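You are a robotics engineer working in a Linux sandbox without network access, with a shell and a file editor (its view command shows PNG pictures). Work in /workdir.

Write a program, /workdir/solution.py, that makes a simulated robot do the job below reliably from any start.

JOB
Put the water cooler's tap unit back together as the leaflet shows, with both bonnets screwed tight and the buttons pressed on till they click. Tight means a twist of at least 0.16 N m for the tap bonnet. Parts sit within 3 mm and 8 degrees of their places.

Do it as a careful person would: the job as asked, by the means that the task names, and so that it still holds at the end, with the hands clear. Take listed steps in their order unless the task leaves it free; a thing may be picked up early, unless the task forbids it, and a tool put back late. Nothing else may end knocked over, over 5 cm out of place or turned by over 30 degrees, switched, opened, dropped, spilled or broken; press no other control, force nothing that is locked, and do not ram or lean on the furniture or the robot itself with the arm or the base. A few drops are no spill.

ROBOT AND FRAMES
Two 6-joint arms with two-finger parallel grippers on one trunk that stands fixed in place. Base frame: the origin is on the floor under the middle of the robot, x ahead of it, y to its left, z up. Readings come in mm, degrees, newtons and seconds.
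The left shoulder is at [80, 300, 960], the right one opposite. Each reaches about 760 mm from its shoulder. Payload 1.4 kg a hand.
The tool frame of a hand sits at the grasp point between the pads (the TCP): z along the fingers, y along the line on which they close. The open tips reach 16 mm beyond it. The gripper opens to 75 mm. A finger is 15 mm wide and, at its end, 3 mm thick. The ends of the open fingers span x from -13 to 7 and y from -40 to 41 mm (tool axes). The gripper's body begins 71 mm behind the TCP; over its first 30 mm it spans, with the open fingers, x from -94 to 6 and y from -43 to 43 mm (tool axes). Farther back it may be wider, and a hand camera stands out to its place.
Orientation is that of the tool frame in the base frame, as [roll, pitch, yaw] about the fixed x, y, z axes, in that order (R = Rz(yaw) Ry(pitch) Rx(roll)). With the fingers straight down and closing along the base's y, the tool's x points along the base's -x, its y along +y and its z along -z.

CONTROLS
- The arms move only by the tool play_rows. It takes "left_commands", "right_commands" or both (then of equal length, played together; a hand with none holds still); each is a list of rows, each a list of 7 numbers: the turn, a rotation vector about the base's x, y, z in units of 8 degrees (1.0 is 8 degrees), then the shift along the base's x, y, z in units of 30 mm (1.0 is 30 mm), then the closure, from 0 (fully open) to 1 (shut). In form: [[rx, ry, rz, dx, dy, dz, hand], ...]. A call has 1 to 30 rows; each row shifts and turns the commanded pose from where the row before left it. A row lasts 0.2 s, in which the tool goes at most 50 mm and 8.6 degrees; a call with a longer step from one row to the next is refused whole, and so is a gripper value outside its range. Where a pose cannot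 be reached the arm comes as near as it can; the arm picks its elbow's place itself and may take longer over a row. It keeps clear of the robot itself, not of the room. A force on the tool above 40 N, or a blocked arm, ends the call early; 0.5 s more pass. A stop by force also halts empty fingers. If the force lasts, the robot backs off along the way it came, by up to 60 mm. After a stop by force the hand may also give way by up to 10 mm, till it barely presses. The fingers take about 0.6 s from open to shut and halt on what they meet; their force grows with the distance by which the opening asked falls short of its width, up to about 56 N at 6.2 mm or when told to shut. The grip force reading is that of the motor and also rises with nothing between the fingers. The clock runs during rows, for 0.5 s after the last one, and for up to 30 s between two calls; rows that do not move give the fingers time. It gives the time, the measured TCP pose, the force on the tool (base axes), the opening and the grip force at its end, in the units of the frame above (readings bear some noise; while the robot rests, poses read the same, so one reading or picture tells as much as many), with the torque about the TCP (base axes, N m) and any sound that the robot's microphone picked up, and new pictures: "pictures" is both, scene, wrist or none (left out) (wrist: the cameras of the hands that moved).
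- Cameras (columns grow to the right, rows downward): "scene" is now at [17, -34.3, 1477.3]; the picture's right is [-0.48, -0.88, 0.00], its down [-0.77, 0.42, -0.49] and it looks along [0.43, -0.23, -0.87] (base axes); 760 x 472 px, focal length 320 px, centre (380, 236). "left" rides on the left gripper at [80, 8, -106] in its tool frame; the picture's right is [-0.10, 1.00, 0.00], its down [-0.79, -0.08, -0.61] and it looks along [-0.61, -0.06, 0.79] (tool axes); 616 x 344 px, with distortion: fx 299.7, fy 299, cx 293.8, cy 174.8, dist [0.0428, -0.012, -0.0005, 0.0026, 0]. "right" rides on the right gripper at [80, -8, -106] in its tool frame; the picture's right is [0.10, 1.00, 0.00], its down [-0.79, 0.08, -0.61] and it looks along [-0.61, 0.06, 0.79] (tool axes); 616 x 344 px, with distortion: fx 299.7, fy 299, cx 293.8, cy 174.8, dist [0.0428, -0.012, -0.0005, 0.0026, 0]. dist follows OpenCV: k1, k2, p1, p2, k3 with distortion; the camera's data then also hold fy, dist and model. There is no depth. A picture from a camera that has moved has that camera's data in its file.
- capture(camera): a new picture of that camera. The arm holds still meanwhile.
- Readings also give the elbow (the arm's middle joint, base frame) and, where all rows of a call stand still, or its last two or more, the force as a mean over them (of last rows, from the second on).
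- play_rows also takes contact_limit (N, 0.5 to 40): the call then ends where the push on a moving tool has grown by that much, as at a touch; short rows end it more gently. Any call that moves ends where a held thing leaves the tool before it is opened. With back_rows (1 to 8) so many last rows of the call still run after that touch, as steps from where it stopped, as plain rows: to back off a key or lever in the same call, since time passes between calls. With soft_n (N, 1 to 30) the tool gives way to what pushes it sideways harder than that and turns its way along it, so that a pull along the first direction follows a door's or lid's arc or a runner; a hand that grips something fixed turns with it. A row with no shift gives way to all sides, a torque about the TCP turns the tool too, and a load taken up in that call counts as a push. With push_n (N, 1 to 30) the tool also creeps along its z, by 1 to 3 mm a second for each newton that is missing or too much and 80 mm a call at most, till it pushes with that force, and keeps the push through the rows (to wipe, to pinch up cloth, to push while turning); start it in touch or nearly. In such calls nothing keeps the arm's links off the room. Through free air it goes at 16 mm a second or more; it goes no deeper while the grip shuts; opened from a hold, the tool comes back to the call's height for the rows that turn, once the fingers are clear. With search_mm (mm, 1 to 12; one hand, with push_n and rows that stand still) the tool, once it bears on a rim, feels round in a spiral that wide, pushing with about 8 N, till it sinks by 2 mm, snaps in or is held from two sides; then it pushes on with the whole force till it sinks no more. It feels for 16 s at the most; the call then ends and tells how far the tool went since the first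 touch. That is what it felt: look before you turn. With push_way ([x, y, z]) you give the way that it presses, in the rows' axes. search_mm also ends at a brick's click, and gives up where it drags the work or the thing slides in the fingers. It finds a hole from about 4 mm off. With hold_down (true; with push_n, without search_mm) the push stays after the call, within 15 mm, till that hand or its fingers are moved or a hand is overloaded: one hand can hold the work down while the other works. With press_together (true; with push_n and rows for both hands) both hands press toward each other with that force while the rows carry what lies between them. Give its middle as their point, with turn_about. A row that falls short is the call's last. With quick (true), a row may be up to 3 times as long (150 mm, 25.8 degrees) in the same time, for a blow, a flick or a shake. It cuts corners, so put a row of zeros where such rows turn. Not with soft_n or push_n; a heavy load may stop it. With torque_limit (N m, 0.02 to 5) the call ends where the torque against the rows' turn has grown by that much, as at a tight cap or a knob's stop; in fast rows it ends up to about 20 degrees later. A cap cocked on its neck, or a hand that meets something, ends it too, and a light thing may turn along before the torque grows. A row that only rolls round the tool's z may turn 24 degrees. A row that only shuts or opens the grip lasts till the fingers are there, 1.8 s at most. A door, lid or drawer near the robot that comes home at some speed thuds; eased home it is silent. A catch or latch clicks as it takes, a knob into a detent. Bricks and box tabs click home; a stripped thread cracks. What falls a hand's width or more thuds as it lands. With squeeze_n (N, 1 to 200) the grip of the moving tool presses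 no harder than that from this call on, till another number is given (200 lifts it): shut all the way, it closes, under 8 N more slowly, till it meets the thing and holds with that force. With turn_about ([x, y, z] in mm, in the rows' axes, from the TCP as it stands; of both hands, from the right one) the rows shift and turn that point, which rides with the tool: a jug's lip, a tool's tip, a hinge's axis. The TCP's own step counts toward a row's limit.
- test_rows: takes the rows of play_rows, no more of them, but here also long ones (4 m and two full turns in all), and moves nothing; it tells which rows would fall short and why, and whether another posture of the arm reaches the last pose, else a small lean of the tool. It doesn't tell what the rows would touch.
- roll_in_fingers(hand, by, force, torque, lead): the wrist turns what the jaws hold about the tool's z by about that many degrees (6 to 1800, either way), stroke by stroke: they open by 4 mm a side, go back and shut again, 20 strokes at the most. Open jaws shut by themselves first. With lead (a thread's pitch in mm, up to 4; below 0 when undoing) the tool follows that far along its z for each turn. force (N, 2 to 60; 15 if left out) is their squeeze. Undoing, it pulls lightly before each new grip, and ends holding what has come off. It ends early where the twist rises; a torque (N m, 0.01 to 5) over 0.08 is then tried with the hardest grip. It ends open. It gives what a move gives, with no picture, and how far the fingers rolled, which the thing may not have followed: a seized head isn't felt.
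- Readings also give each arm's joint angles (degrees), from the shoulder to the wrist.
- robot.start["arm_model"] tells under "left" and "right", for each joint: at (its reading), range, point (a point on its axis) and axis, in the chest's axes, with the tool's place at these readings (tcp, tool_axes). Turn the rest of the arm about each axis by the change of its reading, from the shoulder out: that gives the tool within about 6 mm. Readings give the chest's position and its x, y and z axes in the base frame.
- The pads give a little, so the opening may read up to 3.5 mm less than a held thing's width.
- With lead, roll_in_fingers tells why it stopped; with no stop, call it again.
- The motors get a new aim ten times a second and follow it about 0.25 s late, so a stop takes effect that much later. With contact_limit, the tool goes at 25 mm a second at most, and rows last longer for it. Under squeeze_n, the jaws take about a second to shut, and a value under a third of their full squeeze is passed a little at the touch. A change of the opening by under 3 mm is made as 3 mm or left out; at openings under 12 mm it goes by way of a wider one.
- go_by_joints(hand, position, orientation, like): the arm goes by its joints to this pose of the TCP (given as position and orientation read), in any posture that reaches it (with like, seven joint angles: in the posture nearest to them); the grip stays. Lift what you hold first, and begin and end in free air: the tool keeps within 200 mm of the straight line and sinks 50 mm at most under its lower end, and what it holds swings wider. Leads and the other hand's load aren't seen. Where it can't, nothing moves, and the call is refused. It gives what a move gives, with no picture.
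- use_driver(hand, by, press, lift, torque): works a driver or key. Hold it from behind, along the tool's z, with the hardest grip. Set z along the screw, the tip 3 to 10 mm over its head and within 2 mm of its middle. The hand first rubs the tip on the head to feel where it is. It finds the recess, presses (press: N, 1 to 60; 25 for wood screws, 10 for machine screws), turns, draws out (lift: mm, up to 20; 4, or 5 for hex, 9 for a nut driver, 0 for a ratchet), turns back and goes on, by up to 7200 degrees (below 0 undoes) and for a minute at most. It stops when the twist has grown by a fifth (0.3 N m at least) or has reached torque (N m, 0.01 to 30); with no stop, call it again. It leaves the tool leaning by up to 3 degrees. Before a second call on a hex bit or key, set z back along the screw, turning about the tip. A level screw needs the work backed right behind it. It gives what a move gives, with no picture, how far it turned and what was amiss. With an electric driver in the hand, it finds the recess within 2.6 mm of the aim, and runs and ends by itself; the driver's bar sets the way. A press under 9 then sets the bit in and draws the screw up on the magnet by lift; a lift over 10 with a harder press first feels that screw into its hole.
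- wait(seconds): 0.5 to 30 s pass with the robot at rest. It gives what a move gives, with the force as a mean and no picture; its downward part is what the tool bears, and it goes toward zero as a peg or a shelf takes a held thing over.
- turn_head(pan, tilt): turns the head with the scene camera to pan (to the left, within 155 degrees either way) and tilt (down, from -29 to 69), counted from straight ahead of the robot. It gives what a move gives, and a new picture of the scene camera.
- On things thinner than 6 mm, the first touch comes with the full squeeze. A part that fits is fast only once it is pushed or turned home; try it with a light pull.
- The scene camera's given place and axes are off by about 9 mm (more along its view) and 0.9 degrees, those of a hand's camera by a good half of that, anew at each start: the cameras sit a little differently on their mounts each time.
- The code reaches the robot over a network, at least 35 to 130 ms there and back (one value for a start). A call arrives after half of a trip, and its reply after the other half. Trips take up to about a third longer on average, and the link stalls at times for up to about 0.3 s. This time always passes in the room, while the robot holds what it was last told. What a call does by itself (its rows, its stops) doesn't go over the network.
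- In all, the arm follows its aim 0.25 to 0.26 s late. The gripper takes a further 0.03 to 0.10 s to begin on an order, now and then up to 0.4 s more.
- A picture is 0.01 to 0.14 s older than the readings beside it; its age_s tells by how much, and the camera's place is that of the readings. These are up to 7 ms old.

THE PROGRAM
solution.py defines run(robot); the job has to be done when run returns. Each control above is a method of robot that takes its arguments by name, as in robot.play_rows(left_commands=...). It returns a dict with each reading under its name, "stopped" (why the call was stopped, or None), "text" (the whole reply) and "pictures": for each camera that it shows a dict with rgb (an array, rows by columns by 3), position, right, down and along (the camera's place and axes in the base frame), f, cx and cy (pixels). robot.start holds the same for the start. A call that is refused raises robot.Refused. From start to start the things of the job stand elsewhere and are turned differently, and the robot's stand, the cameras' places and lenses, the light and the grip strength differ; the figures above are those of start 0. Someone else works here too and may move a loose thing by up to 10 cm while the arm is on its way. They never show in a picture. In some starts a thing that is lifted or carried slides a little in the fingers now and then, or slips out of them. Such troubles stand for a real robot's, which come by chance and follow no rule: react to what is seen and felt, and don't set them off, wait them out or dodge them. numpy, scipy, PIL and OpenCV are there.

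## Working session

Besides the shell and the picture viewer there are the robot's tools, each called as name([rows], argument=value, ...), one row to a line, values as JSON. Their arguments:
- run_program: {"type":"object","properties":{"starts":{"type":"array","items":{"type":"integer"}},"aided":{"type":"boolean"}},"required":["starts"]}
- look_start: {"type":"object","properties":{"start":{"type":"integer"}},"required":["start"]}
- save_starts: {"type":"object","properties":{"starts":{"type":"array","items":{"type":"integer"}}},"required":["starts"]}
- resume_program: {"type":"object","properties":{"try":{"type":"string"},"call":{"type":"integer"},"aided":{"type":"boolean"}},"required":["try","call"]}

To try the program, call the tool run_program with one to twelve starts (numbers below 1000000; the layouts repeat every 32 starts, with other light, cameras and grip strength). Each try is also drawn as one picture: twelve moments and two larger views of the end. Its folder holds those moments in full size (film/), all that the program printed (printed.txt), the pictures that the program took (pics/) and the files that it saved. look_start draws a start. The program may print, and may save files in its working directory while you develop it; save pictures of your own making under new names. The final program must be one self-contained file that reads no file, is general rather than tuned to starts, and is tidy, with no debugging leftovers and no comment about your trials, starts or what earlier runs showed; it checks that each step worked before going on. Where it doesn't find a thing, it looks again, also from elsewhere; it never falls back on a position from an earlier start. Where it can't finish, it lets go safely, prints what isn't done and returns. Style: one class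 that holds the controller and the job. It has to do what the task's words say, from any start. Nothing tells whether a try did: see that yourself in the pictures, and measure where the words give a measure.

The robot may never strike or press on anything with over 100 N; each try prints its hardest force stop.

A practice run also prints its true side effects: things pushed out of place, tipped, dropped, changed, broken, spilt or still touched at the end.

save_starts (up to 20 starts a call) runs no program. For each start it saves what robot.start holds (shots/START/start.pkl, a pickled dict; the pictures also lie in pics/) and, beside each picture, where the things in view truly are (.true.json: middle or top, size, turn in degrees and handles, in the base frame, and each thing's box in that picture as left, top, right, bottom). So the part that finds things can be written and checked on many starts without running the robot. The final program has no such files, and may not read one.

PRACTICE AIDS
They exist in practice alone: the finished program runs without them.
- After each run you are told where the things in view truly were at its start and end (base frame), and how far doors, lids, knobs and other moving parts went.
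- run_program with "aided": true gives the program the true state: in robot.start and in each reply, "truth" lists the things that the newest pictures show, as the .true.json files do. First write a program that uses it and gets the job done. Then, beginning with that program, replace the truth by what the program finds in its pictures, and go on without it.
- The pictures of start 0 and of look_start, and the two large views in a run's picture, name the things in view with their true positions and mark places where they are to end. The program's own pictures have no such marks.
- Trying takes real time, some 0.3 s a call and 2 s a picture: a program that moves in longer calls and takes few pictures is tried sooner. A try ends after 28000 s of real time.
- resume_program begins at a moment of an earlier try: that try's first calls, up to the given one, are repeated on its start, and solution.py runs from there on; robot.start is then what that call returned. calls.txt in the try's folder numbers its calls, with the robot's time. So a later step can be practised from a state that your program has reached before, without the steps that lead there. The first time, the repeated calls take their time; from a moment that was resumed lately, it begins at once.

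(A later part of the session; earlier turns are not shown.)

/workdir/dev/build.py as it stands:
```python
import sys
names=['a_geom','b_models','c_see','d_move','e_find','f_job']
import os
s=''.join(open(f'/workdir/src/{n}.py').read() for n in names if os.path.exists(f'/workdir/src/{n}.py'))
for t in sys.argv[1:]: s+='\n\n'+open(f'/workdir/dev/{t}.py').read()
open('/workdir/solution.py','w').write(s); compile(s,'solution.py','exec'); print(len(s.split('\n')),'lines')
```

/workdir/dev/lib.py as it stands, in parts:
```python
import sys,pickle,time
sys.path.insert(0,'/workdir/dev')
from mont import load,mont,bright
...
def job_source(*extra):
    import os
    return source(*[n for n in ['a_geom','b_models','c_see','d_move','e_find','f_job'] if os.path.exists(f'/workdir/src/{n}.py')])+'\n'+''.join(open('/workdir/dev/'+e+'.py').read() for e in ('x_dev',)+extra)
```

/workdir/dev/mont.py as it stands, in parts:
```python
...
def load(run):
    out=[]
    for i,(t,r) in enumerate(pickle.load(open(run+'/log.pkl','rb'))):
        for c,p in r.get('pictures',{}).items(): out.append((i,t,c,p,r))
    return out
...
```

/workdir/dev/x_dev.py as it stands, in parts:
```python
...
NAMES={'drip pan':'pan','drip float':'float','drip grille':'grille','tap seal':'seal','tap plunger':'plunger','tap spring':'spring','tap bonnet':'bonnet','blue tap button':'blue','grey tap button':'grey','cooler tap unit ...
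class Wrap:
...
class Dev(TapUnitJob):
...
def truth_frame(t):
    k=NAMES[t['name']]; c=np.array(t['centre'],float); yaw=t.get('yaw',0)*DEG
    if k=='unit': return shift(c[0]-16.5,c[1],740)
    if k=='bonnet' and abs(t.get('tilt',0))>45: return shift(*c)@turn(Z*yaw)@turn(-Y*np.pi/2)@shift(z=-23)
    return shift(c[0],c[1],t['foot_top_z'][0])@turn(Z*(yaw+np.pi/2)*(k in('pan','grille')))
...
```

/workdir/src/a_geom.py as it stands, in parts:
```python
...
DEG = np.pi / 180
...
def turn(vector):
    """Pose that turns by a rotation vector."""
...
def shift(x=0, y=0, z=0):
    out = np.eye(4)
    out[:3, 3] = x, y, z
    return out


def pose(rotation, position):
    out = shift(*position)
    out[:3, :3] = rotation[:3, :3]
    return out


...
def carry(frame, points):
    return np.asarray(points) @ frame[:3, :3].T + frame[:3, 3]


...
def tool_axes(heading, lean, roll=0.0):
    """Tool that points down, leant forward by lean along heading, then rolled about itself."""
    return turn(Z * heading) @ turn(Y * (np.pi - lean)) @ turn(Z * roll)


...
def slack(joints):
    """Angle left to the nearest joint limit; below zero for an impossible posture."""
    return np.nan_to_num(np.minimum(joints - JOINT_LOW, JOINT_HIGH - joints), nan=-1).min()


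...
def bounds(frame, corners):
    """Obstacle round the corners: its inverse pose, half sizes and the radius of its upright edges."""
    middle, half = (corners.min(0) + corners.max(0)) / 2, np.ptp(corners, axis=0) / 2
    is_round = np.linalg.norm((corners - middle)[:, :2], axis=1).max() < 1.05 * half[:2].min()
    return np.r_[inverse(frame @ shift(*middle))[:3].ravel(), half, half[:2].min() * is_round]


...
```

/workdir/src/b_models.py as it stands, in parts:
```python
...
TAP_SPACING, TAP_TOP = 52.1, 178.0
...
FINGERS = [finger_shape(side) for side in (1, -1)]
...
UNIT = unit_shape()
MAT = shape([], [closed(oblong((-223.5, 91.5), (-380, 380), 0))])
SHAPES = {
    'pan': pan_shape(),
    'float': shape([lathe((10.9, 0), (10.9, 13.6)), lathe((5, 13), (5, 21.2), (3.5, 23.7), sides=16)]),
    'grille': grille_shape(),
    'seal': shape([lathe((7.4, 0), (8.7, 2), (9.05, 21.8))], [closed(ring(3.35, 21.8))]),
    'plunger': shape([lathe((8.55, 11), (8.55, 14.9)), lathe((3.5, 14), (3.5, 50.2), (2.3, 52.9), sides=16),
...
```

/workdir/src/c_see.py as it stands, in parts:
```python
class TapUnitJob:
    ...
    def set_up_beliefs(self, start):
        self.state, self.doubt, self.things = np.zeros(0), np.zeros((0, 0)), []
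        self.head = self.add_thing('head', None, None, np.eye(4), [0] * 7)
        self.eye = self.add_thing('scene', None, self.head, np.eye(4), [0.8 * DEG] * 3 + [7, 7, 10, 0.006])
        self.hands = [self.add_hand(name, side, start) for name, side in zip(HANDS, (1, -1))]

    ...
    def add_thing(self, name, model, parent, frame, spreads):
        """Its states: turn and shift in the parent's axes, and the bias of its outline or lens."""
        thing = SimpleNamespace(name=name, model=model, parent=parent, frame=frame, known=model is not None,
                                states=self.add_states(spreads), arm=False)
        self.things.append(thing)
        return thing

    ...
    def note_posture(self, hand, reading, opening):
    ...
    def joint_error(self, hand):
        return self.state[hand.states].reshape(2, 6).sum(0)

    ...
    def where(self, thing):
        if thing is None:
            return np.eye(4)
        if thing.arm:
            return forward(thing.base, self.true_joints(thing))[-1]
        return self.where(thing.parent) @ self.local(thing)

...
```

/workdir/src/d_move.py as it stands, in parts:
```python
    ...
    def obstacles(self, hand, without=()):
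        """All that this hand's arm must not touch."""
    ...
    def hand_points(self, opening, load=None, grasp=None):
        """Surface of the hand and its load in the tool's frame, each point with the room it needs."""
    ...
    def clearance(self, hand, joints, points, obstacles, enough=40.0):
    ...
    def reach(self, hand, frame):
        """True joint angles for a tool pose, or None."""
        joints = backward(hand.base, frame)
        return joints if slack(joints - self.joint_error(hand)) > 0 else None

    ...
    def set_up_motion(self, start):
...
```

View /tmp/a.png

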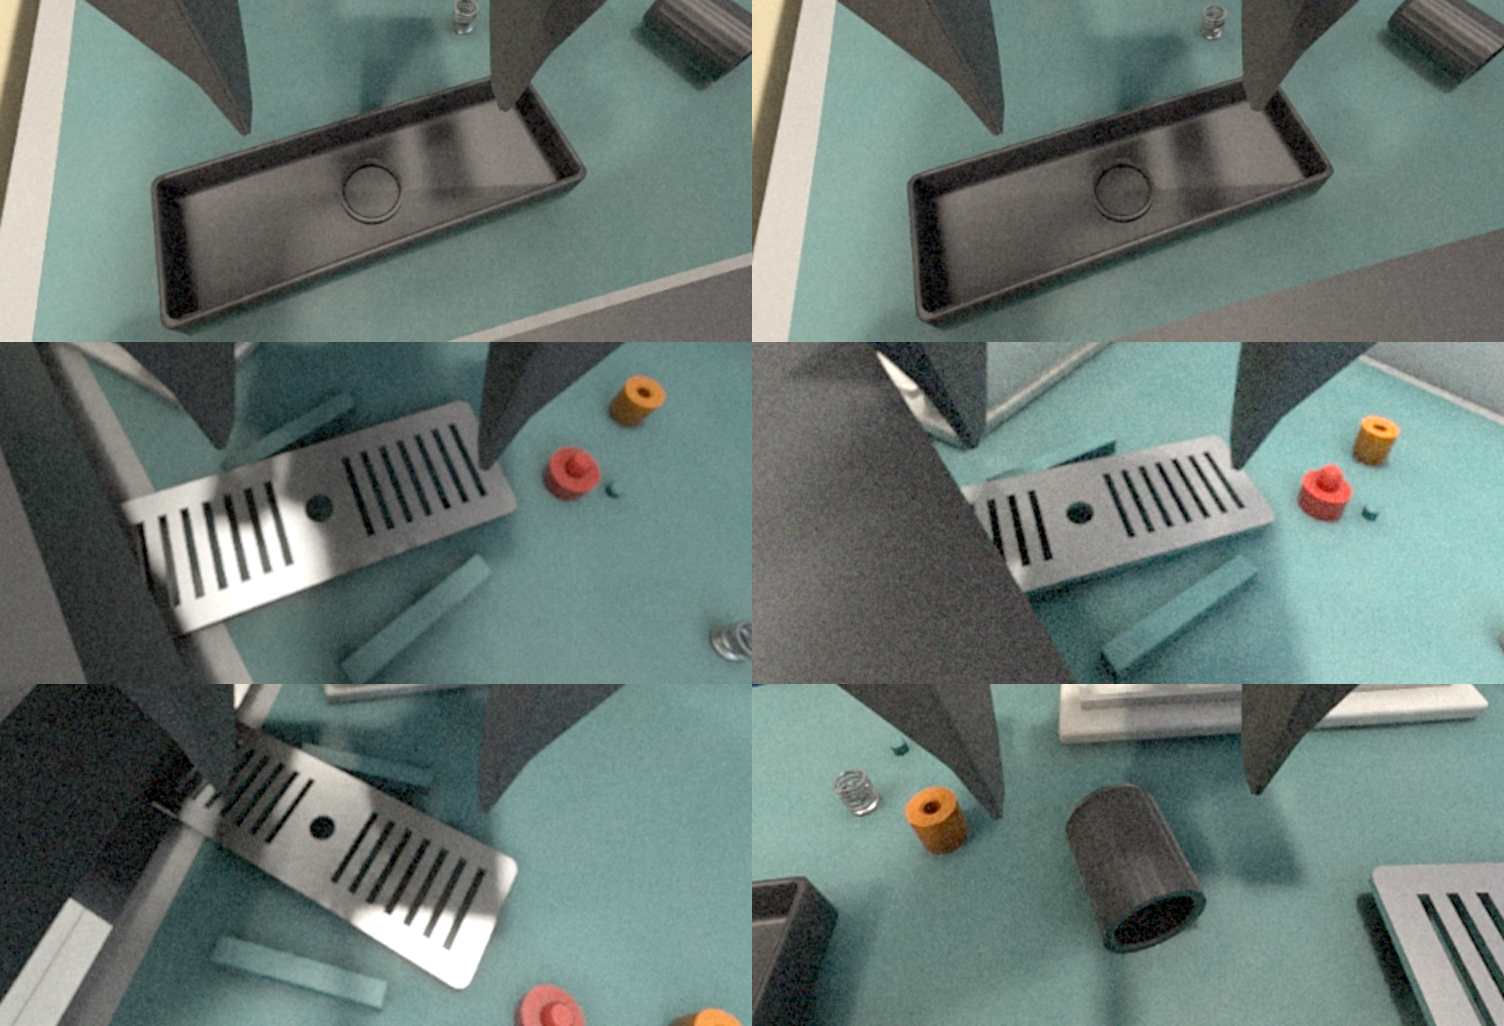

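```bash
cd /workdir; cat >> src/b_models.py <<'E'


def grasp(spot, lean, width, spin=0.0, depth=11.0, merit=0.0):
    """Tool pose in a part's frame, leant by lean degrees, with the fingers reaching down to spot."""
    frame = tool_axes(spin * DEG, lean * DEG) @ shift(z=-depth)
    frame[:3, 3] += np.array(spot) - Z * carry(frame, FINGERS[0].pieces[0].corners)[:, 2].min()
    return SimpleNamespace(hold=frame, width=width, lean=lean, merit=merit)


def round_grasps(low, width, leans, best):
    return [grasp((0, 0, low), lean, width, merit=-abs(lean - best) / 10) for lean in leans]


LEANS = (-20, 0, 15, 25, 35, 42, 48, 53, 57)
SIDE_LEANS = (-57, -52, -45, -35, -20, 0, 20, 35, 45, 52, 57)
GRASPS = {
    'pan': [grasp((x, 83.8, 9), lean, 2.3) for x in (-12, 0, 12) for lean in SIDE_LEANS]
    + [grasp((-27.8, y, 9), lean, 2.3, 90) for y in (-68, -50, -25, 0, 25, 50, 68) for lean in SIDE_LEANS]
    + [grasp((0, y, 9), lean, 58, 90) for y in (50, 62, 74) for lean in SIDE_LEANS],
    'float': round_grasps(14.5, 10, LEANS, 50),
    'grille': [grasp((0, y, 3), lean, 58, 90) for y in (0, 25, 50, 62, 74) for lean in SIDE_LEANS],
    'seal': round_grasps(14.5, 18, LEANS, 40),
    'plunger': round_grasps(32, 7, LEANS + (65,), 40),
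    'spring': round_grasps(5, 12.7, LEANS, 40),
    'bonnet': [grasp((0, 0, 18), lean, 34.6, depth=7, merit=-abs(lean - 70) / 20)
               for lean in (40, 50, 60, 70, 80, 90, 100, 110, 120, 130, 140)],
    'button': round_grasps(3, 25.6, LEANS, 40),
}
# Height of each part's foot in the unit, and how far it sinks from first touch to there.
SEATS = {'pan': (12.2, 6), 'float': (14.5, 4), 'grille': (28.7, 10), 'seal': (165, 13), 'plunger': (176, 11),
         'spring': (191, 38), 'bonnet': (168, 61), 'button': (217, 12)}
E
cat > src/e_plan.py <<'E'

    # ------------------------------------------------------------ choosing grasps

    def rate_pose(self, hand, frame, opening, obstacles):
        """How much room and reach a tool pose leaves; None where it has too little."""
        joints = self.reach(hand, frame)
        spare = -1 if joints is None else slack(joints - self.joint_error(hand)) / DEG
        if spare < 2:
            return None
        points = self.hand_points(opening)
        tips = points[:, 3] == 0
        body = self.clearance(hand, joints, points[~tips], obstacles, 14)
        tip = self.clearance(hand, joints, points[tips], obstacles, 4) if body > 1 else 0
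        if tip < 0.5:
            return None
        return tip + 2 * np.sqrt(body) + 1.5 * np.sqrt(min(spare, 16)) - 1.5 * joints[4] ** 2 - 0.5 * joints[5] ** 2

    def best_spin(self, hand, part, frame, hold, opening, rise, obstacles):
        """Best of the equal poses of a part at a place, for a grasp: its rating and that pose."""
        spins = (0, 180) if part.model.radius > 50 else range(0, 360, 10)
        best = None
        for spin in spins:
            spun = frame @ turn(Z * spin * DEG)
            rating = self.rate_pose(hand, spun @ hold, opening, obstacles)
            if rating is not None and (best is None or rating > best[0]):
                if self.rate_pose(hand, shift(z=rise) @ spun @ hold, opening, obstacles) is not None:
                    best = rating, spun
        return best
E
sed -i "s/'e_find','f_job'/'e_find','e_plan','f_job'/" dev/build.py dev/lib.py
cat > dev/layouts.py <<'E'
def layout(n):
    """job with true beliefs for layout n"""
    st=pickle.load(open('/workdir/shots/%d/start.pkl'%n,'rb'))
    class R: start=st; Refused=Exception
    j=Dev(); j.robot=Wrap(R); j.set_up_beliefs(st); j.set_up_motion(st)
    blk=open('/workdir/all_starts.txt').read().split('== ')[n+1].split('\n')[1:]; T=[]
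    for l in blk:
        if '[' not in l: continue
        name=l[:l.index('[')].strip(); import re; v=[float(x) for x in re.findall(r'-?\d+\.?\d*',l[l.index('['):])]
        if name in NAMES: T.append(dict(name=name,centre=v[:3],yaw=v[6],tilt=v[7],foot_top_z=v[8:10]))
    U=[t for t in T if t['name']=='cooler tap unit']; g=[t for t in T if t['name']=='drip grille']
    O=truth_frame(U[0]) if U else shift(g[0]['centre'][0]+158.5,g[0]['centre'][1]+105,740)
    j.unit=j.add_thing('unit',UNIT,None,O,[0]*7); j.mat=j.add_thing('mat',MAT,None,O,[0]*7); j.parts=[]
    for t in T:
        k=NAMES[t['name']]
        if k=='unit': continue
        kind='button' if k in('blue','grey') else k
        p=j.add_thing(k,SHAPES[kind],None,truth_frame(t),[0]*7); p.kind=kind; j.parts.append(p)
    for h in j.hands: j.note_posture(h,pose(tool_axes(h.side*40*DEG,10*DEG),[280,h.side*480,1040]),75)
    return j
E
cat > /tmp/f.py <<'E'
import sys; sys.path.insert(0,'/workdir/dev')
from lib import *
exec(job_source('layouts'))
order=['pan','float','grille','seal','plunger','spring','bonnet','button']
for n in range(int(sys.argv[1]),int(sys.argv[2])):
    j=layout(n); O=j.where(j.unit); print('==',n,O[:2,3],len(j.parts))
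    for p in sorted(j.parts,key=lambda p:order.index(p.kind)):
        if p.kind not in sys.argv[3]: continue
        F=j.where(p); side=1 if p.name=='blue' else -1 if p.name=='grey' else np.sign(F[1,3]-O[1,3])
        home=O@shift(0,side*TAP_SPACING*(order.index(p.kind)>2),SEATS[p.kind][0]); out=[]; np_=nq=0; PL=[]
        for h in j.hands:
            ob=j.obstacles(h); ob2=j.obstacles(h,[p])
            if p.kind in('float',): ob2=np.vstack([ob2]+[bounds(O@shift(z=12.2),w.corners) for w in SHAPES['pan'].walls])
            for g in GRASPS[p.kind]:
                a=j.best_spin(h,p,F,g.hold,min(g.width+11,75),15,ob); b=j.best_spin(h,p,home,g.hold,g.width+6,min(SEATS[p.kind][1]+5,70),ob2)
                np_+=a is not None; nq+=b is not None
                if b: PL.append((round(b[0]),h.name[0],g.lean,g.width,carry(g.hold,[0,0,11])[:2].round().astype(int).tolist()))
                if a and b: out.append((round(min(a[0],b[0])+g.merit,1),h.name[0],g.lean,g.width,carry(g.hold,[0,0,11])[:2].round().astype(int).tolist()))
        print('  ',p.name,F[:2,3].round(),'pick',np_,'place',nq,'both',len(out),[tuple(map(str,o)) and ' '.join(map(str,o)) for o in sorted(out)[::-1][:2]] or ('NONE',[' '.join(map(str,o)) for o in sorted(PL)[::-1][:2]]))
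    for p in j.parts:
        pass
E
export OMP_NUM_THREADS=1 OPENBLAS_NUM_THREADS=1; (time python3 /tmp/f.py 0 16 pan,grille,float > /tmp/1.txt) 2>&1 | grep real & python3 /tmp/f.py 16 32 pan,grille,float > /tmp/2.txt; wait; cat /tmp/1.txt /tmp/2.txt | cut -c1-150
```

```text
real	0m18.338s
== 0 [ 593.5 -120. ] 13
   pan [452.  33.] pick 127 place 3 both 0 ('NONE', ['15 r 57 2.3 [-12, 84]', '15 l 57 2.3 [-12, 84]'])
   float [ 507. -236.] pick 11 place 2 both 2 ['12.0 r 57 10 [0, 0]', '10.4 l 57 10 [0, 0]']
   grille [ 435. -225.] pick 41 place 0 both 0 ('NONE', [])
== 1 [493.5  80. ] 13
   pan [356. 292.] pick 81 place 3 both 0 ('NONE', ['15 r 57 2.3 [-28, -68]', '15 l 57 2.3 [-12, 84]'])
   float [ 441. -231.] pick 13 place 3 both 3 ['12.0 r 57 10 [0, 0]', '11.7 l 57 10 [0, 0]']
   grille [335. -25.] pick 60 place 0 both 0 ('NONE', [])
== 2 [592.5 -20. ] 13
   pan [467.  82.] pick 112 place 6 both 0 ('NONE', ['15 r 57 2.3 [-12, 84]', '15 l 57 2.3 [-12, 84]'])
   float [ 555. -214.] pick 9 place 0 both 0 ('NONE', [])
   grille [ 434. -125.] pick 49 place 2 both 0 ('NONE', ['9 l -45 58 [0, 74]', '9 l -52 58 [0, 74]'])
== 3 [593.5 -20. ] 13
   pan [436.  57.] pick 135 place 4 both 0 ('NONE', ['15 r 57 2.3 [-12, 84]', '15 l 57 2.3 [-12, 84]'])
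   float [ 691. -294.] pick 5 place 2 both 1 ['12.0 r 57 10 [0, 0]']
   grille [ 435. -125.] pick 44 place 1 both 0 ('NONE', ['9 l -45 58 [0, 74]'])
== 4 [593.5 -20. ] 13
   pan [428. 107.] pick 117 place 4 both 0 ('NONE', ['15 r 57 2.3 [-12, 84]', '15 l 57 2.3 [-12, 84]'])
   float [ 508. -362.] pick 9 place 2 both 1 ['12.0 r 57 10 [0, 0]']
   grille [ 435. -125.] pick 49 place 3 both 0 ('NONE', ['9 r -45 58 [0, 74]', '9 l -45 58 [0, 74]'])
== 5 [393.5 -20. ] 13
   pan [238. 104.] pick 71 place 4 both 0 ('NONE', ['15 r 57 2.3 [-28, -68]', '15 l 57 2.3 [-12, 84]'])
   float [ 414. -174.] pick 14 place 4 both 3 ['11.9 r 57 10 [0, 0]', '11.9 l 57 10 [0, 0]']
   grille [ 235. -125.] pick 61 place 1 both 0 ('NONE', ['9 r -45 58 [0, 74]'])
== 6 [493.5  80. ] 13
   pan [326. 262.] pick 94 place 4 both 0 ('NONE', ['15 l 57 2.3 [-12, 84]', '14 r 57 2.3 [-12, 84]'])
   float [487. -82.] pick 16 place 1 both 1 ['1.6 r -20 10 [0, 0]']
   grille [335. -25.] pick 54 place 1 both 0 ('NONE', ['10 l -45 58 [0, 74]'])
== 7 [393.5 -20. ] 13
   pan [208.  64.] pick 54 place 6 both 0 ('NONE', ['15 r 57 2.3 [-28, -68]', '15 l 57 2.3 [-12, 84]'])
   float [ 306. -385.] pick 9 place 4 both 2 ['9.4 r 57 10 [0, 0]', '2.4 r -20 10 [0, 0]']
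   grille [ 236. -125.] pick 39 place 4 both 0 ('NONE', ['9 r -45 58 [0, 74]', '9 r -52 58 [0, 74]'])
== 8 [493.5 -20. ] 13
   pan [301.  89.] pick 121 place 5 both 0 ('NONE', ['15 r 57 2.3 [-12, 84]', '15 l 57 2.3 [-12, 84]'])
   float [ 402. -333.] pick 9 place 2 both 1 ['11.1 r 57 10 [0, 0]']
   grille [ 335. -125.] pick 54 place 2 both 0 ('NONE', ['8 l -45 58 [0, 74]', '8 l -52 58 [0, 74]'])
== 9 [493.5 -70. ] 13
   pan [324. 103.] pick 123 place 3 both 0 ('NONE', ['15 r 57 2.3 [-12, 84]', '15 l 57 2.3 [-12, 84]'])
   float [ 293. -325.] pick 13 place 3 both 2 ['12.2 l 57 10 [0, 0]', '10.5 r 57 10 [0, 0]']
   grille [ 335. -174.] pick 54 place 1 both 0 ('NONE', ['10 r -45 58 [0, 74]'])
== 10 [393.5 -20. ] 12
   pan [247.  64.] pick 98 place 5 both 0 ('NONE', ['15 r 57 2.3 [-28, -68]', '15 l 57 2.3 [-12, 84]'])
   float [ 368. -164.] pick 16 place 4 both 4 ['11.0 r 57 10 [0, 0]', '10.7 l 57 10 [0, 0]']
   grille [ 229. -125.] pick 0 place 2 both 0 ('NONE', ['7 l -45 58 [0, 74]', '6 l -52 58 [0, 74]'])
== 11 [493.5 -70. ] 13
   pan [316. 193.] pick 107 place 3 both 0 ('NONE', ['15 r 57 2.3 [-12, 84]', '15 l 57 2.3 [-12, 84]'])
   float [ 519. -267.] pick 9 place 3 both 1 ['11.5 r 57 10 [0, 0]']
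   grille [ 335. -175.] pick 53 place 0 both 0 ('NONE', [])
== 12 [443.5 -20. ] 13
   pan [304. 102.] pick 111 place 5 both 0 ('NONE', ['15 r 57 2.3 [-28, -68]', '15 l 57 2.3 [-12, 84]'])
   float [ 360. -199.] pick 16 place 3 both 3 ['11.5 l 57 10 [0, 0]', '10.6 r 57 10 [0, 0]']
   grille [ 282. -123.] pick 59 place 3 both 0 ('NONE', ['10 r -45 58 [0, 74]', '10 r -52 58 [0, 74]'])
== 13 [393.5  30. ] 13
   pan [231. 274.] pick 46 place 7 both 0 ('NONE', ['13 r 57 2.3 [-28, -68]', '13 l 57 2.3 [-12, 84]'])
   float [ 331. -118.] pick 18 place 4 both 4 ['11.7 l 57 10 [0, 0]', '10.6 r 57 10 [0, 0]']
   grille [235. -75.] pick 60 place 3 both 0 ('NONE', ['10 l -45 58 [0, 74]', '10 l -52 58 [0, 74]'])
== 14 [543.5 -20. ] 13
   pan [383. 124.] pick 123 place 3 both 0 ('NONE', ['15 r 57 2.3 [-12, 84]', '15 l 57 2.3 [-12, 84]'])
   float [ 485. -209.] pick 13 place 2 both 2 ['12.0 r 57 10 [0, 0]', '11.6 l 57 10 [0, 0]']
   grille [ 385. -125.] pick 56 place 0 both 0 ('NONE', [])
== 15 [543.5  30. ] 13
   pan [391.  97.] pick 118 place 6 both 0 ('NONE', ['15 r 57 2.3 [-12, 84]', '15 r 57 2.3 [-28, -68]'])
   float [ 555. -274.] pick 9 place 2 both 1 ['12.0 r 57 10 [0, 0]']
   grille [385. -75.] pick 58 place 3 both 0 ('NONE', ['10 l -45 58 [0, 74]', '8 r -45 58 [0, 74]'])
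== 16 [543.5 -20. ] 13
   pan [346. 105.] pick 132 place 3 both 0 ('NONE', ['15 r 57 2.3 [-12, 84]', '15 l 57 2.3 [-12, 84]'])
   float [ 514. -325.] pick 9 place 2 both 1 ['12.0 r 57 10 [0, 0]']
   grille [ 385. -125.] pick 55 place 1 both 0 ('NONE', ['10 r -45 58 [0, 74]'])
== 17 [393.5 -20. ] 13
   pan [218. 100.] pick 52 place 4 both 0 ('NONE', ['15 l 57 2.3 [-12, 84]', '14 r 57 2.3 [-12, 84]'])
   float [ 412. -181.] pick 14 place 4 both 3 ['11.8 l 57 10 [0, 0]', '11.7 r 57 10 [0, 0]']
   grille [ 235. -125.] pick 56 place 1 both 0 ('NONE', ['9 r -45 58 [0, 74]'])
== 18 [ 543.5 -120. ] 12
   pan [417.  40.] pick 134 place 2 both 0 ('NONE', ['15 r 57 2.3 [-12, 84]', '15 l 57 2.3 [-12, 84]'])
   float [ 520. -335.] pick 9 place 2 both 1 ['10.9 r 57 10 [0, 0]']
   grille [ 385. -225.] pick 50 place 1 both 0 ('NONE', ['11 r -45 58 [0, 74]'])
== 19 [393.5 -20. ] 13
   pan [242. 136.] pick 53 place 6 both 0 ('NONE', ['15 r 57 2.3 [-28, -68]', '15 l 57 2.3 [-12, 84]'])
   float [240.   3.] pick 16 place 4 both 3 ['8.0 r 57 10 [0, 0]', '3.4 l -20 10 [0, 0]']
   grille [ 235. -125.] pick 61 place 3 both 0 ('NONE', ['9 r -45 58 [0, 74]', '9 r -52 58 [0, 74]'])
== 20 [443.5  80. ] 13
   pan [321. 211.] pick 103 place 3 both 0 ('NONE', ['15 r 57 2.3 [-28, -68]', '15 l 57 2.3 [-12, 84]'])
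   float [ 391. -293.] pick 12 place 3 both 3 ['12.0 l 57 10 [0, 0]', '10.7 r 57 10 [0, 0]']
   grille [285. -25.] pick 58 place 0 both 0 ('NONE', [])
== 21 [ 543.5 -120. ] 13
   pan [399.  59.] pick 134 place 4 both 0 ('NONE', ['15 r 57 2.3 [-12, 84]', '15 l 57 2.3 [-12, 84]'])
   float [ 574. -441.] pick 9 place 2 both 1 ['12.0 r 57 10 [0, 0]']
   grille [ 385. -225.] pick 50 place 2 both 0 ('NONE', ['11 r -45 58 [0, 74]', '10 r -52 58 [0, 74]'])
== 22 [393.5 -20. ] 13
   pan [273. 116.] pick 109 place 5 both 0 ('NONE', ['15 r 57 2.3 [-28, -68]', '15 l 57 2.3 [-12, 84]'])
   float [186.  68.] pick 5 place 4 both 3 ['5.6 r 57 10 [0, 0]', '3.4 l -20 10 [0, 0]']
   grille [ 235. -125.] pick 58 place 3 both 0 ('NONE', ['9 r -45 58 [0, 74]', '7 l -45 58 [0, 74]'])
== 23 [493.5 -20. ] 12
   pan [321.  84.] pick 142 place 3 both 0 ('NONE', ['15 r 57 2.3 [-12, 84]', '15 r 57 2.3 [-28, -68]'])
   float [ 558. -191.] pick 7 place 0 both 0 ('NONE', [])
   grille [ 335. -125.] pick 52 place 0 both 0 ('NONE', [])
== 24 [493.5  30. ] 13
   pan [327. 153.] pick 101 place 6 both 0 ('NONE', ['15 r 57 2.3 [-12, 84]', '15 r 57 2.3 [-28, -68]'])
   float [ 466. -125.] pick 14 place 2 both 1 ['12.0 r 57 10 [0, 0]']
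   grille [335. -75.] pick 58 place 2 both 0 ('NONE', ['10 l -45 58 [0, 74]', '10 l -52 58 [0, 74]'])
== 25 [543.5  30. ] 13
   pan [374. 160.] pick 118 place 3 both 0 ('NONE', ['15 r 57 2.3 [-12, 84]', '15 l 57 2.3 [-12, 84]'])
   float [458. -44.] pick 18 place 2 both 2 ['12.0 r 57 10 [0, 0]', '12.0 l 57 10 [0, 0]']
   grille [385. -75.] pick 51 place 1 both 0 ('NONE', ['8 r -45 58 [0, 74]'])
== 26 [393.5 -20. ] 13
   pan [213.  96.] pick 54 place 6 both 0 ('NONE', ['15 l 57 2.3 [-12, 84]', '14 r 57 2.3 [-12, 84]'])
   float [ 398. -253.] pick 13 place 4 both 3 ['10.4 r 57 10 [0, 0]', '8.9 l 57 10 [0, 0]']
   grille [ 235. -125.] pick 58 place 4 both 0 ('NONE', ['9 r -45 58 [0, 74]', '9 r -52 58 [0, 74]'])
== 27 [443.5  30. ] 13
   pan [288. 186.] pick 107 place 3 both 0 ('NONE', ['15 r 57 2.3 [-28, -68]', '15 l 57 2.3 [-12, 84]'])
   float [ 489. -254.] pick 11 place 3 both 3 ['12.0 r 57 10 [0, 0]', '12.0 l 57 10 [0, 0]']
   grille [283. -75.] pick 64 place 0 both 0 ('NONE', [])
== 28 [393.5  30. ] 13
   pan [260. 266.] pick 54 place 6 both 0 ('NONE', ['15 l 57 2.3 [-12, 84]', '14 r 57 2.3 [-12, 84]'])
   float [ 366. -119.] pick 18 place 4 both 4 ['11.4 r 57 10 [0, 0]', '9.2 l 57 10 [0, 0]']
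   grille [235. -75.] pick 66 place 0 both 0 ('NONE', [])
== 29 [493.5  80. ] 13
   pan [307. 189.] pick 105 place 5 both 0 ('NONE', ['15 r 57 2.3 [-28, -68]', '15 l 57 2.3 [-12, 84]'])
   float [ 549. -309.] pick 9 place 3 both 2 ['12.0 r 57 10 [0, 0]', '1.6 r -20 10 [0, 0]']
   grille [339. -24.] pick 56 place 0 both 0 ('NONE', [])
== 30 [543.5  30. ] 13
   pan [386. 204.] pick 113 place 7 both 0 ('NONE', ['15 r 57 2.3 [-12, 84]', '15 r 57 2.3 [-28, -68]'])
   float [ 476. -214.] pick 13 place 2 both 2 ['11.6 l 57 10 [0, 0]', '11.1 r 57 10 [0, 0]']
   grille [385. -75.] pick 57 place 4 both 0 ('NONE', ['10 l -45 58 [0, 74]', '10 l -52 58 [0, 74]'])
== 31 [ 543.5 -120. ] 13
   pan [398.  -3.] pick 123 place 2 both 0 ('NONE', ['15 r 57 2.3 [-12, 84]', '15 l 57 2.3 [-12, 84]'])
   float [ 355. -364.] pick 9 place 2 both 1 ['11.7 r 57 10 [0, 0]']
   grille [ 385. -225.] pick 42 place 0 both 0 ('NONE', [])
```

```bash
cd /workdir; python3 - <<'E'
s=open('src/b_models.py').read()
a=s.index("LEANS = ("); b=s.index("    'seal': round")
s=s[:a]+"""LEANS = (-20, 0, 15, 25, 35, 42, 48, 53)
SIDE_LEANS = (-52, -45, -35, -20, 0, 20, 35, 45, 52)
GRASPS = {
    'pan': [grasp((x, 83.8, 12), lean, 2.3) for x in (-12, 0) for lean in SIDE_LEANS]
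    + [grasp((-27.8, y, 12), lean, 2.3, 90) for y in (-68, -40, 0, 40, 68) for lean in SIDE_LEANS],
    'float': round_grasps(14.5, 10, LEANS, 50),
    'grille': [grasp((0, y, 2.5), lean, 58, 90) for y in (0, 30, 55, 73) for lean in SIDE_LEANS],
"""+s[b:]
open('src/b_models.py','w').write(s)
E
cat > /tmp/f.py <<'E'
import sys; sys.path.insert(0,'/workdir/dev')
from lib import *
exec(job_source('layouts'))
order=['pan','float','grille','seal','plunger','spring','bonnet','button']
for n in range(int(sys.argv[1]),int(sys.argv[2])):
    j=layout(n); O=j.where(j.unit); line='%2d %s'%(n,O[:2,3].astype(int))
    for p in sorted(j.parts,key=lambda p:order.index(p.kind)):
        if p.kind in sys.argv[3]:
            F=j.where(p); side=1 if p.name=='blue' else -1 if p.name=='grey' else np.sign(F[1,3]-O[1,3])
            home=O@shift(0,side*TAP_SPACING*(order.index(p.kind)>2),SEATS[p.kind][0]); out=[]; np_=nq=0; PL=[]
            for h in j.hands:
                ob=j.obstacles(h); ob2=j.obstacles(h,[p])
                for g in GRASPS[p.kind]:
                    a=j.best_spin(h,p,F,g.hold,min(g.width+11,75),15,ob); np_+=a is not None
                    for tau in (0,6,12,18,25) if order.index(p.kind)<3 else (0,):
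                        w=p.model.corners[:,0].max(); H=home@shift(-w)@turn(-Y*tau*DEG)@shift(w)
                        b=j.best_spin(h,p,H,g.hold,g.width+6,min(SEATS[p.kind][1]+5,70),ob2)
                        if b:
                            d='%s%d t%d %s'%(h.name[0],g.lean,tau,carry(g.hold,[0,0,11])[:2].round().astype(int).tolist() if p.model.radius>50 else '')
                            PL.append((b[0]-tau/4,d))
                            if a: out.append((min(a[0],b[0])+g.merit-tau/4,d))
            line+=' | %s %s'%(p.name[:3],'%.0f %s'%max(out) if out else 'NONE(%d,%s)'%(np_,max(PL)[1] if PL else '-'))
        if order.index(p.kind)<3: p.frame=O@shift(z=SEATS[p.kind][0])
    print(line)
E
export OMP_NUM_THREADS=1 OPENBLAS_NUM_THREADS=1; (time python3 /tmp/f.py 0 16 pan,grille,float > /tmp/1.txt) 2>&1 | grep real & python3 /tmp/f.py 16 32 pan,grille,float > /tmp/2.txt; wait; cat /tmp/1.txt /tmp/2.txt | cut -c1-150
```

```text
real	0m38.589s
 0 [ 593 -120] | pan 12 r20 t18 [-28, 40] | flo 12 l53 t6  | gri 11 r-20 t18 [0, 73]
 1 [493  80] | pan 12 l-20 t6 [-28, 40] | flo 12 l53 t6  | gri 7 l0 t25 [0, 73]
 2 [592 -20] | pan 12 r20 t18 [-28, -40] | flo 12 r53 t6  | gri 10 r-20 t18 [0, 73]
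 3 [593 -20] | pan 12 r20 t18 [-28, -40] | flo 12 r53 t6  | gri 10 r-20 t18 [0, 73]
 4 [593 -20] | pan 12 r20 t18 [-28, -40] | flo 12 r53 t6  | gri 9 r-20 t18 [0, 73]
 5 [393 -20] | pan 10 r45 t18 [-28, -40] | flo 12 l53 t6  | gri 8 r-35 t12 [0, 73]
 6 [493  80] | pan 12 l-20 t6 [-28, 40] | flo 11 l48 t12  | gri 7 l0 t25 [0, 73]
 7 [393 -20] | pan NONE(36,l52 t6 [-12, 84]) | flo 10 r48 t6  | gri 8 r-35 t12 [0, 73]
 8 [493 -20] | pan 12 r20 t18 [-28, 68] | flo 11 r53 t6  | gri 9 r-20 t18 [0, 73]
 9 [493 -70] | pan 12 r20 t18 [-28, 68] | flo 12 l53 t6  | gri 11 r-20 t18 [0, 73]
10 [393 -20] | pan 10 r-20 t12 [-28, -40] | flo 12 l53 t6  | gri NONE(0,r-20 t25 [0, 55])
11 [493 -70] | pan 12 r20 t18 [-28, -40] | flo 11 r48 t6  | gri 11 r-20 t18 [0, 73]
12 [443 -20] | pan 12 r20 t18 [-28, 68] | flo 12 l53 t6  | gri 9 r-35 t18 [0, 73]
13 [393  30] | pan NONE(27,l-45 t0 [-28, 68]) | flo 11 l48 t6  | gri 7 l0 t25 [0, 73]
14 [543 -20] | pan 12 r20 t18 [-28, -40] | flo 12 l53 t6  | gri 10 r-20 t18 [0, 73]
15 [543  30] | pan 12 r20 t18 [-28, 0] | flo 11 r53 t6  | gri 8 r-20 t18 [0, 73]
16 [543 -20] | pan 12 r20 t18 [-28, 68] | flo 12 r53 t6  | gri 10 r-20 t18 [0, 73]
17 [393 -20] | pan NONE(35,l52 t6 [-12, 84]) | flo 11 l48 t12  | gri 8 r-35 t12 [0, 73]
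18 [ 543 -120] | pan 12 r20 t18 [-28, 68] | flo 11 r53 t6  | gri 11 r-20 t18 [0, 73]
19 [393 -20] | pan 10 r35 t12 [-28, 0] | flo 12 l53 t6  | gri 8 r-35 t12 [0, 73]
20 [443  80] | pan 13 r20 t18 [-28, -40] | flo 12 l53 t6  | gri 7 l0 t25 [0, 73]
21 [ 543 -120] | pan 12 r20 t18 [-28, 68] | flo 12 r53 t6  | gri 11 r-20 t18 [0, 73]
22 [393 -20] | pan 13 r20 t18 [-28, 68] | flo 3 l-20 t0  | gri 8 r-35 t12 [0, 73]
23 [493 -20] | pan 12 r20 t18 [-28, 68] | flo 11 r48 t6  | gri 9 r-20 t18 [0, 73]
24 [493  30] | pan 12 r20 t18 [-28, -40] | flo 11 r53 t6  | gri 7 r-20 t18 [0, 73]
25 [543  30] | pan 12 r20 t18 [-28, -40] | flo 12 l53 t6  | gri 6 r-20 t18 [0, 55]
26 [393 -20] | pan NONE(36,l52 t6 [-12, 84]) | flo 11 l48 t12  | gri 8 r-35 t12 [0, 73]
27 [443  30] | pan 13 r20 t18 [-28, -40] | flo 12 l53 t6  | gri 7 r0 t25 [0, 73]
28 [393  30] | pan 11 r45 t12 [-28, 0] | flo 11 l48 t12  | gri 7 l0 t25 [0, 73]
29 [493  80] | pan 12 r20 t18 [-28, -40] | flo 11 r53 t6  | gri 7 l0 t25 [0, 73]
30 [543  30] | pan 12 r20 t18 [-28, -40] | flo 11 l53 t6  | gri 8 r-20 t18 [0, 73]
31 [ 543 -120] | pan 12 r20 t18 [-28, 68] | flo 11 r48 t6  | gri 11 r-20 t18 [0, 73]
```

```bash
cd /workdir; export OMP_NUM_THREADS=1 OPENBLAS_NUM_THREADS=1; sed -i "s/'%.0f %s'%max(out)/'%.0f%s'%(max(out)[0],max(out)[1].replace(' t0 ',''))/; s/' | %s %s'%(p.name\[:3\]/' %s:%s'%(p.name[:2]/" /tmp/f.py; (time python3 /tmp/f.py 0 16 seal,plunger,spring,bonnet,button > /tmp/1.txt) 2>&1 | grep real & python3 /tmp/f.py 16 32 seal,plunger,spring,bonnet,button > /tmp/2.txt; wait; cat /tmp/1.txt /tmp/2.txt | sed 's/ t0 //g' | cut -c1-190
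```

```text
real	1m3.553s
 0 [ 593 -120] se:15r42 se:15r42 pl:15r42 pl:15r42 sp:17r42 sp:17r42 bo:NONE(2,l70) bo:NONE(0,r40) bl:13l53 gr:15r42
 1 [493  80] se:15l42 se:15l42 pl:15l42 pl:13r53 sp:17l42 sp:17r42 bo:8r60 bo:NONE(0,l40) bl:16l42 gr:16r42
 2 [592 -20] se:15r42 se:15l42 pl:15l42 pl:15r42 sp:17l42 sp:14r48 bo:NONE(0,r40) bo:NONE(0,r50) bl:16l42 gr:16r42
 3 [593 -20] se:15r42 se:15l42 pl:15l42 pl:15r42 sp:17l42 sp:13r48 bo:NONE(0,r40) bo:14l70 bl:16l42 gr:16r42
 4 [593 -20] se:15r42 se:15l42 pl:15r42 pl:15l42 sp:17r42 sp:17l42 bo:13l100 bo:12r100 bl:NONE(0,r48) gr:12r53
 5 [393 -20] se:15l42 se:15l42 pl:15l42 pl:15r48 sp:17r42 sp:17r42 bo:12l90 bo:13r70 bl:16l42 gr:15r42
 6 [493  80] se:15l42 se:15l42 pl:15r42 pl:15r42 sp:17l42 sp:17l42 bo:NONE(0,l40) bo:NONE(5,l40) bl:16l42 gr:16l42
 7 [393 -20] se:15l42 se:15l42 pl:15r42 pl:14r53 sp:17r42 sp:17r42 bo:15l70 bo:NONE(0,l40) bl:16r42 gr:16r42
 8 [493 -20] se:15l42 se:15l42 pl:15r42 pl:15r42 sp:17l42 sp:17r42 bo:13l80 bo:14r90 bl:15l42 gr:16l42
 9 [493 -70] se:15r42 se:15r42 pl:15l42 pl:15r42 sp:17l42 sp:17l42 bo:13r70 bo:NONE(1,r40) bl:16r42 gr:16r42
10 [393 -20] se:15l42 se:15r42 pl:15l42 pl:14l53 sp:17l42 sp:17r42 bo:NONE(0,l40) bo:13l80 bl:16r42
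11 [493 -70] se:15r42 se:15r42 pl:15l42 pl:15l42 sp:17l42 sp:17r42 bo:NONE(0,r40) bo:NONE(0,r40) bl:16l42 gr:16r42
12 [443 -20] se:15r42 se:15r42 pl:15r42 pl:15r42 sp:17r42 sp:17r42 bo:NONE(3,r40) bo:15l70 bl:16r42 gr:16r42
13 [393  30] se:15r42 se:15r42 pl:15l42 pl:15l35 sp:17r35 sp:17l42 bo:14r90 bo:NONE(5,r40) bl:16l42 gr:16l42
14 [543 -20] se:15l42 se:15r42 pl:15l42 pl:15r42 sp:17r42 sp:17r42 bo:14r80 bo:NONE(4,l40) bl:16l42 gr:16r42
15 [543  30] se:15r42 se:15r42 pl:15l42 pl:15r42 sp:17r42 sp:17l42 bo:13l90 bo:NONE(0,r40) bl:16l42 gr:16r42
16 [543 -20] se:15r42 se:15l42 pl:15r42 pl:15r42 sp:17r42 sp:17l42 bo:11l90 bo:NONE(4,l50) bl:16r42 gr:16r42
17 [393 -20] se:14l35 se:15l42 pl:15r42 pl:15r35 sp:11l48 sp:17l42 bo:NONE(0,l40) bo:10r90 bl:16r42 gr:16l42
18 [ 543 -120] se:15r42 se:15l42 pl:15r42 pl:15l42 sp:15r48 sp:17l42 bo:NONE(2,l50) bl:16l42 gr:16r42
19 [393 -20] se:15l42 se:15r42 pl:15l42 pl:15r42 sp:17l42 sp:16r42 bo:14r70 bo:13l70 bl:16r42 gr:16r42
20 [443  80] se:15l42 se:15r42 pl:15l42 pl:15l42 sp:16l35 sp:17l42 bo:10l80 bo:13l70 bl:14l35 gr:15l35
21 [ 543 -120] se:15r42 se:15l42 pl:15r42 pl:15l42 sp:17r42 sp:17r42 bo:13l80 bo:NONE(2,r40) bl:16l42 gr:14r42
22 [393 -20] se:15l42 se:15r42 pl:15l42 pl:15r42 sp:10r-20 sp:17r42 bo:14r80 bo:13l70 bl:16r42 gr:11r53
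23 [493 -20] se:14l48 pl:15r42 pl:15r42 sp:17r42 sp:17l42 bo:NONE(0,l40) bo:13l70 bl:16l42 gr:16l42
24 [493  30] se:15l42 se:15r42 pl:15r42 pl:15l42 sp:17l42 sp:17r42 bo:14l70 bo:14r70 bl:12l48 gr:16r42
25 [543  30] se:15r42 se:15r42 pl:15l42 pl:15l42 sp:17l42 sp:17r42 bo:14r80 bo:13l50 bl:15l48 gr:16l42
26 [393 -20] se:15l42 se:15l42 pl:15r42 pl:15l53 sp:17r42 sp:17l42 bo:14r80 bo:NONE(0,l40) bl:16l42 gr:14r48
27 [443  30] se:15l42 se:15l42 pl:15r42 pl:15r42 sp:17r42 sp:17r42 bo:NONE(2,l40) bo:NONE(4,l40) bl:15r42 gr:16r42
28 [393  30] se:15r42 se:15r42 pl:15r42 pl:15r42 sp:17l42 sp:17r42 bo:13r70 bo:NONE(5,r40) bl:16l42 gr:15r42
29 [493  80] se:15l42 se:15l42 pl:15l42 pl:15r42 sp:17r42 sp:17l42 bo:NONE(0,l40) bo:11l90 bl:16l42 gr:16l42
30 [543  30] se:15l42 se:15l42 pl:15r42 pl:15r42 sp:17l42 sp:17l48 bo:14l70 bo:14r80 bl:16l42 gr:14r42
31 [ 543 -120] se:15r42 se:15r42 pl:15r42 pl:15r42 sp:17l42 sp:17r42 bo:14r70 bo:14l70 bl:15l42 gr:16r42
```

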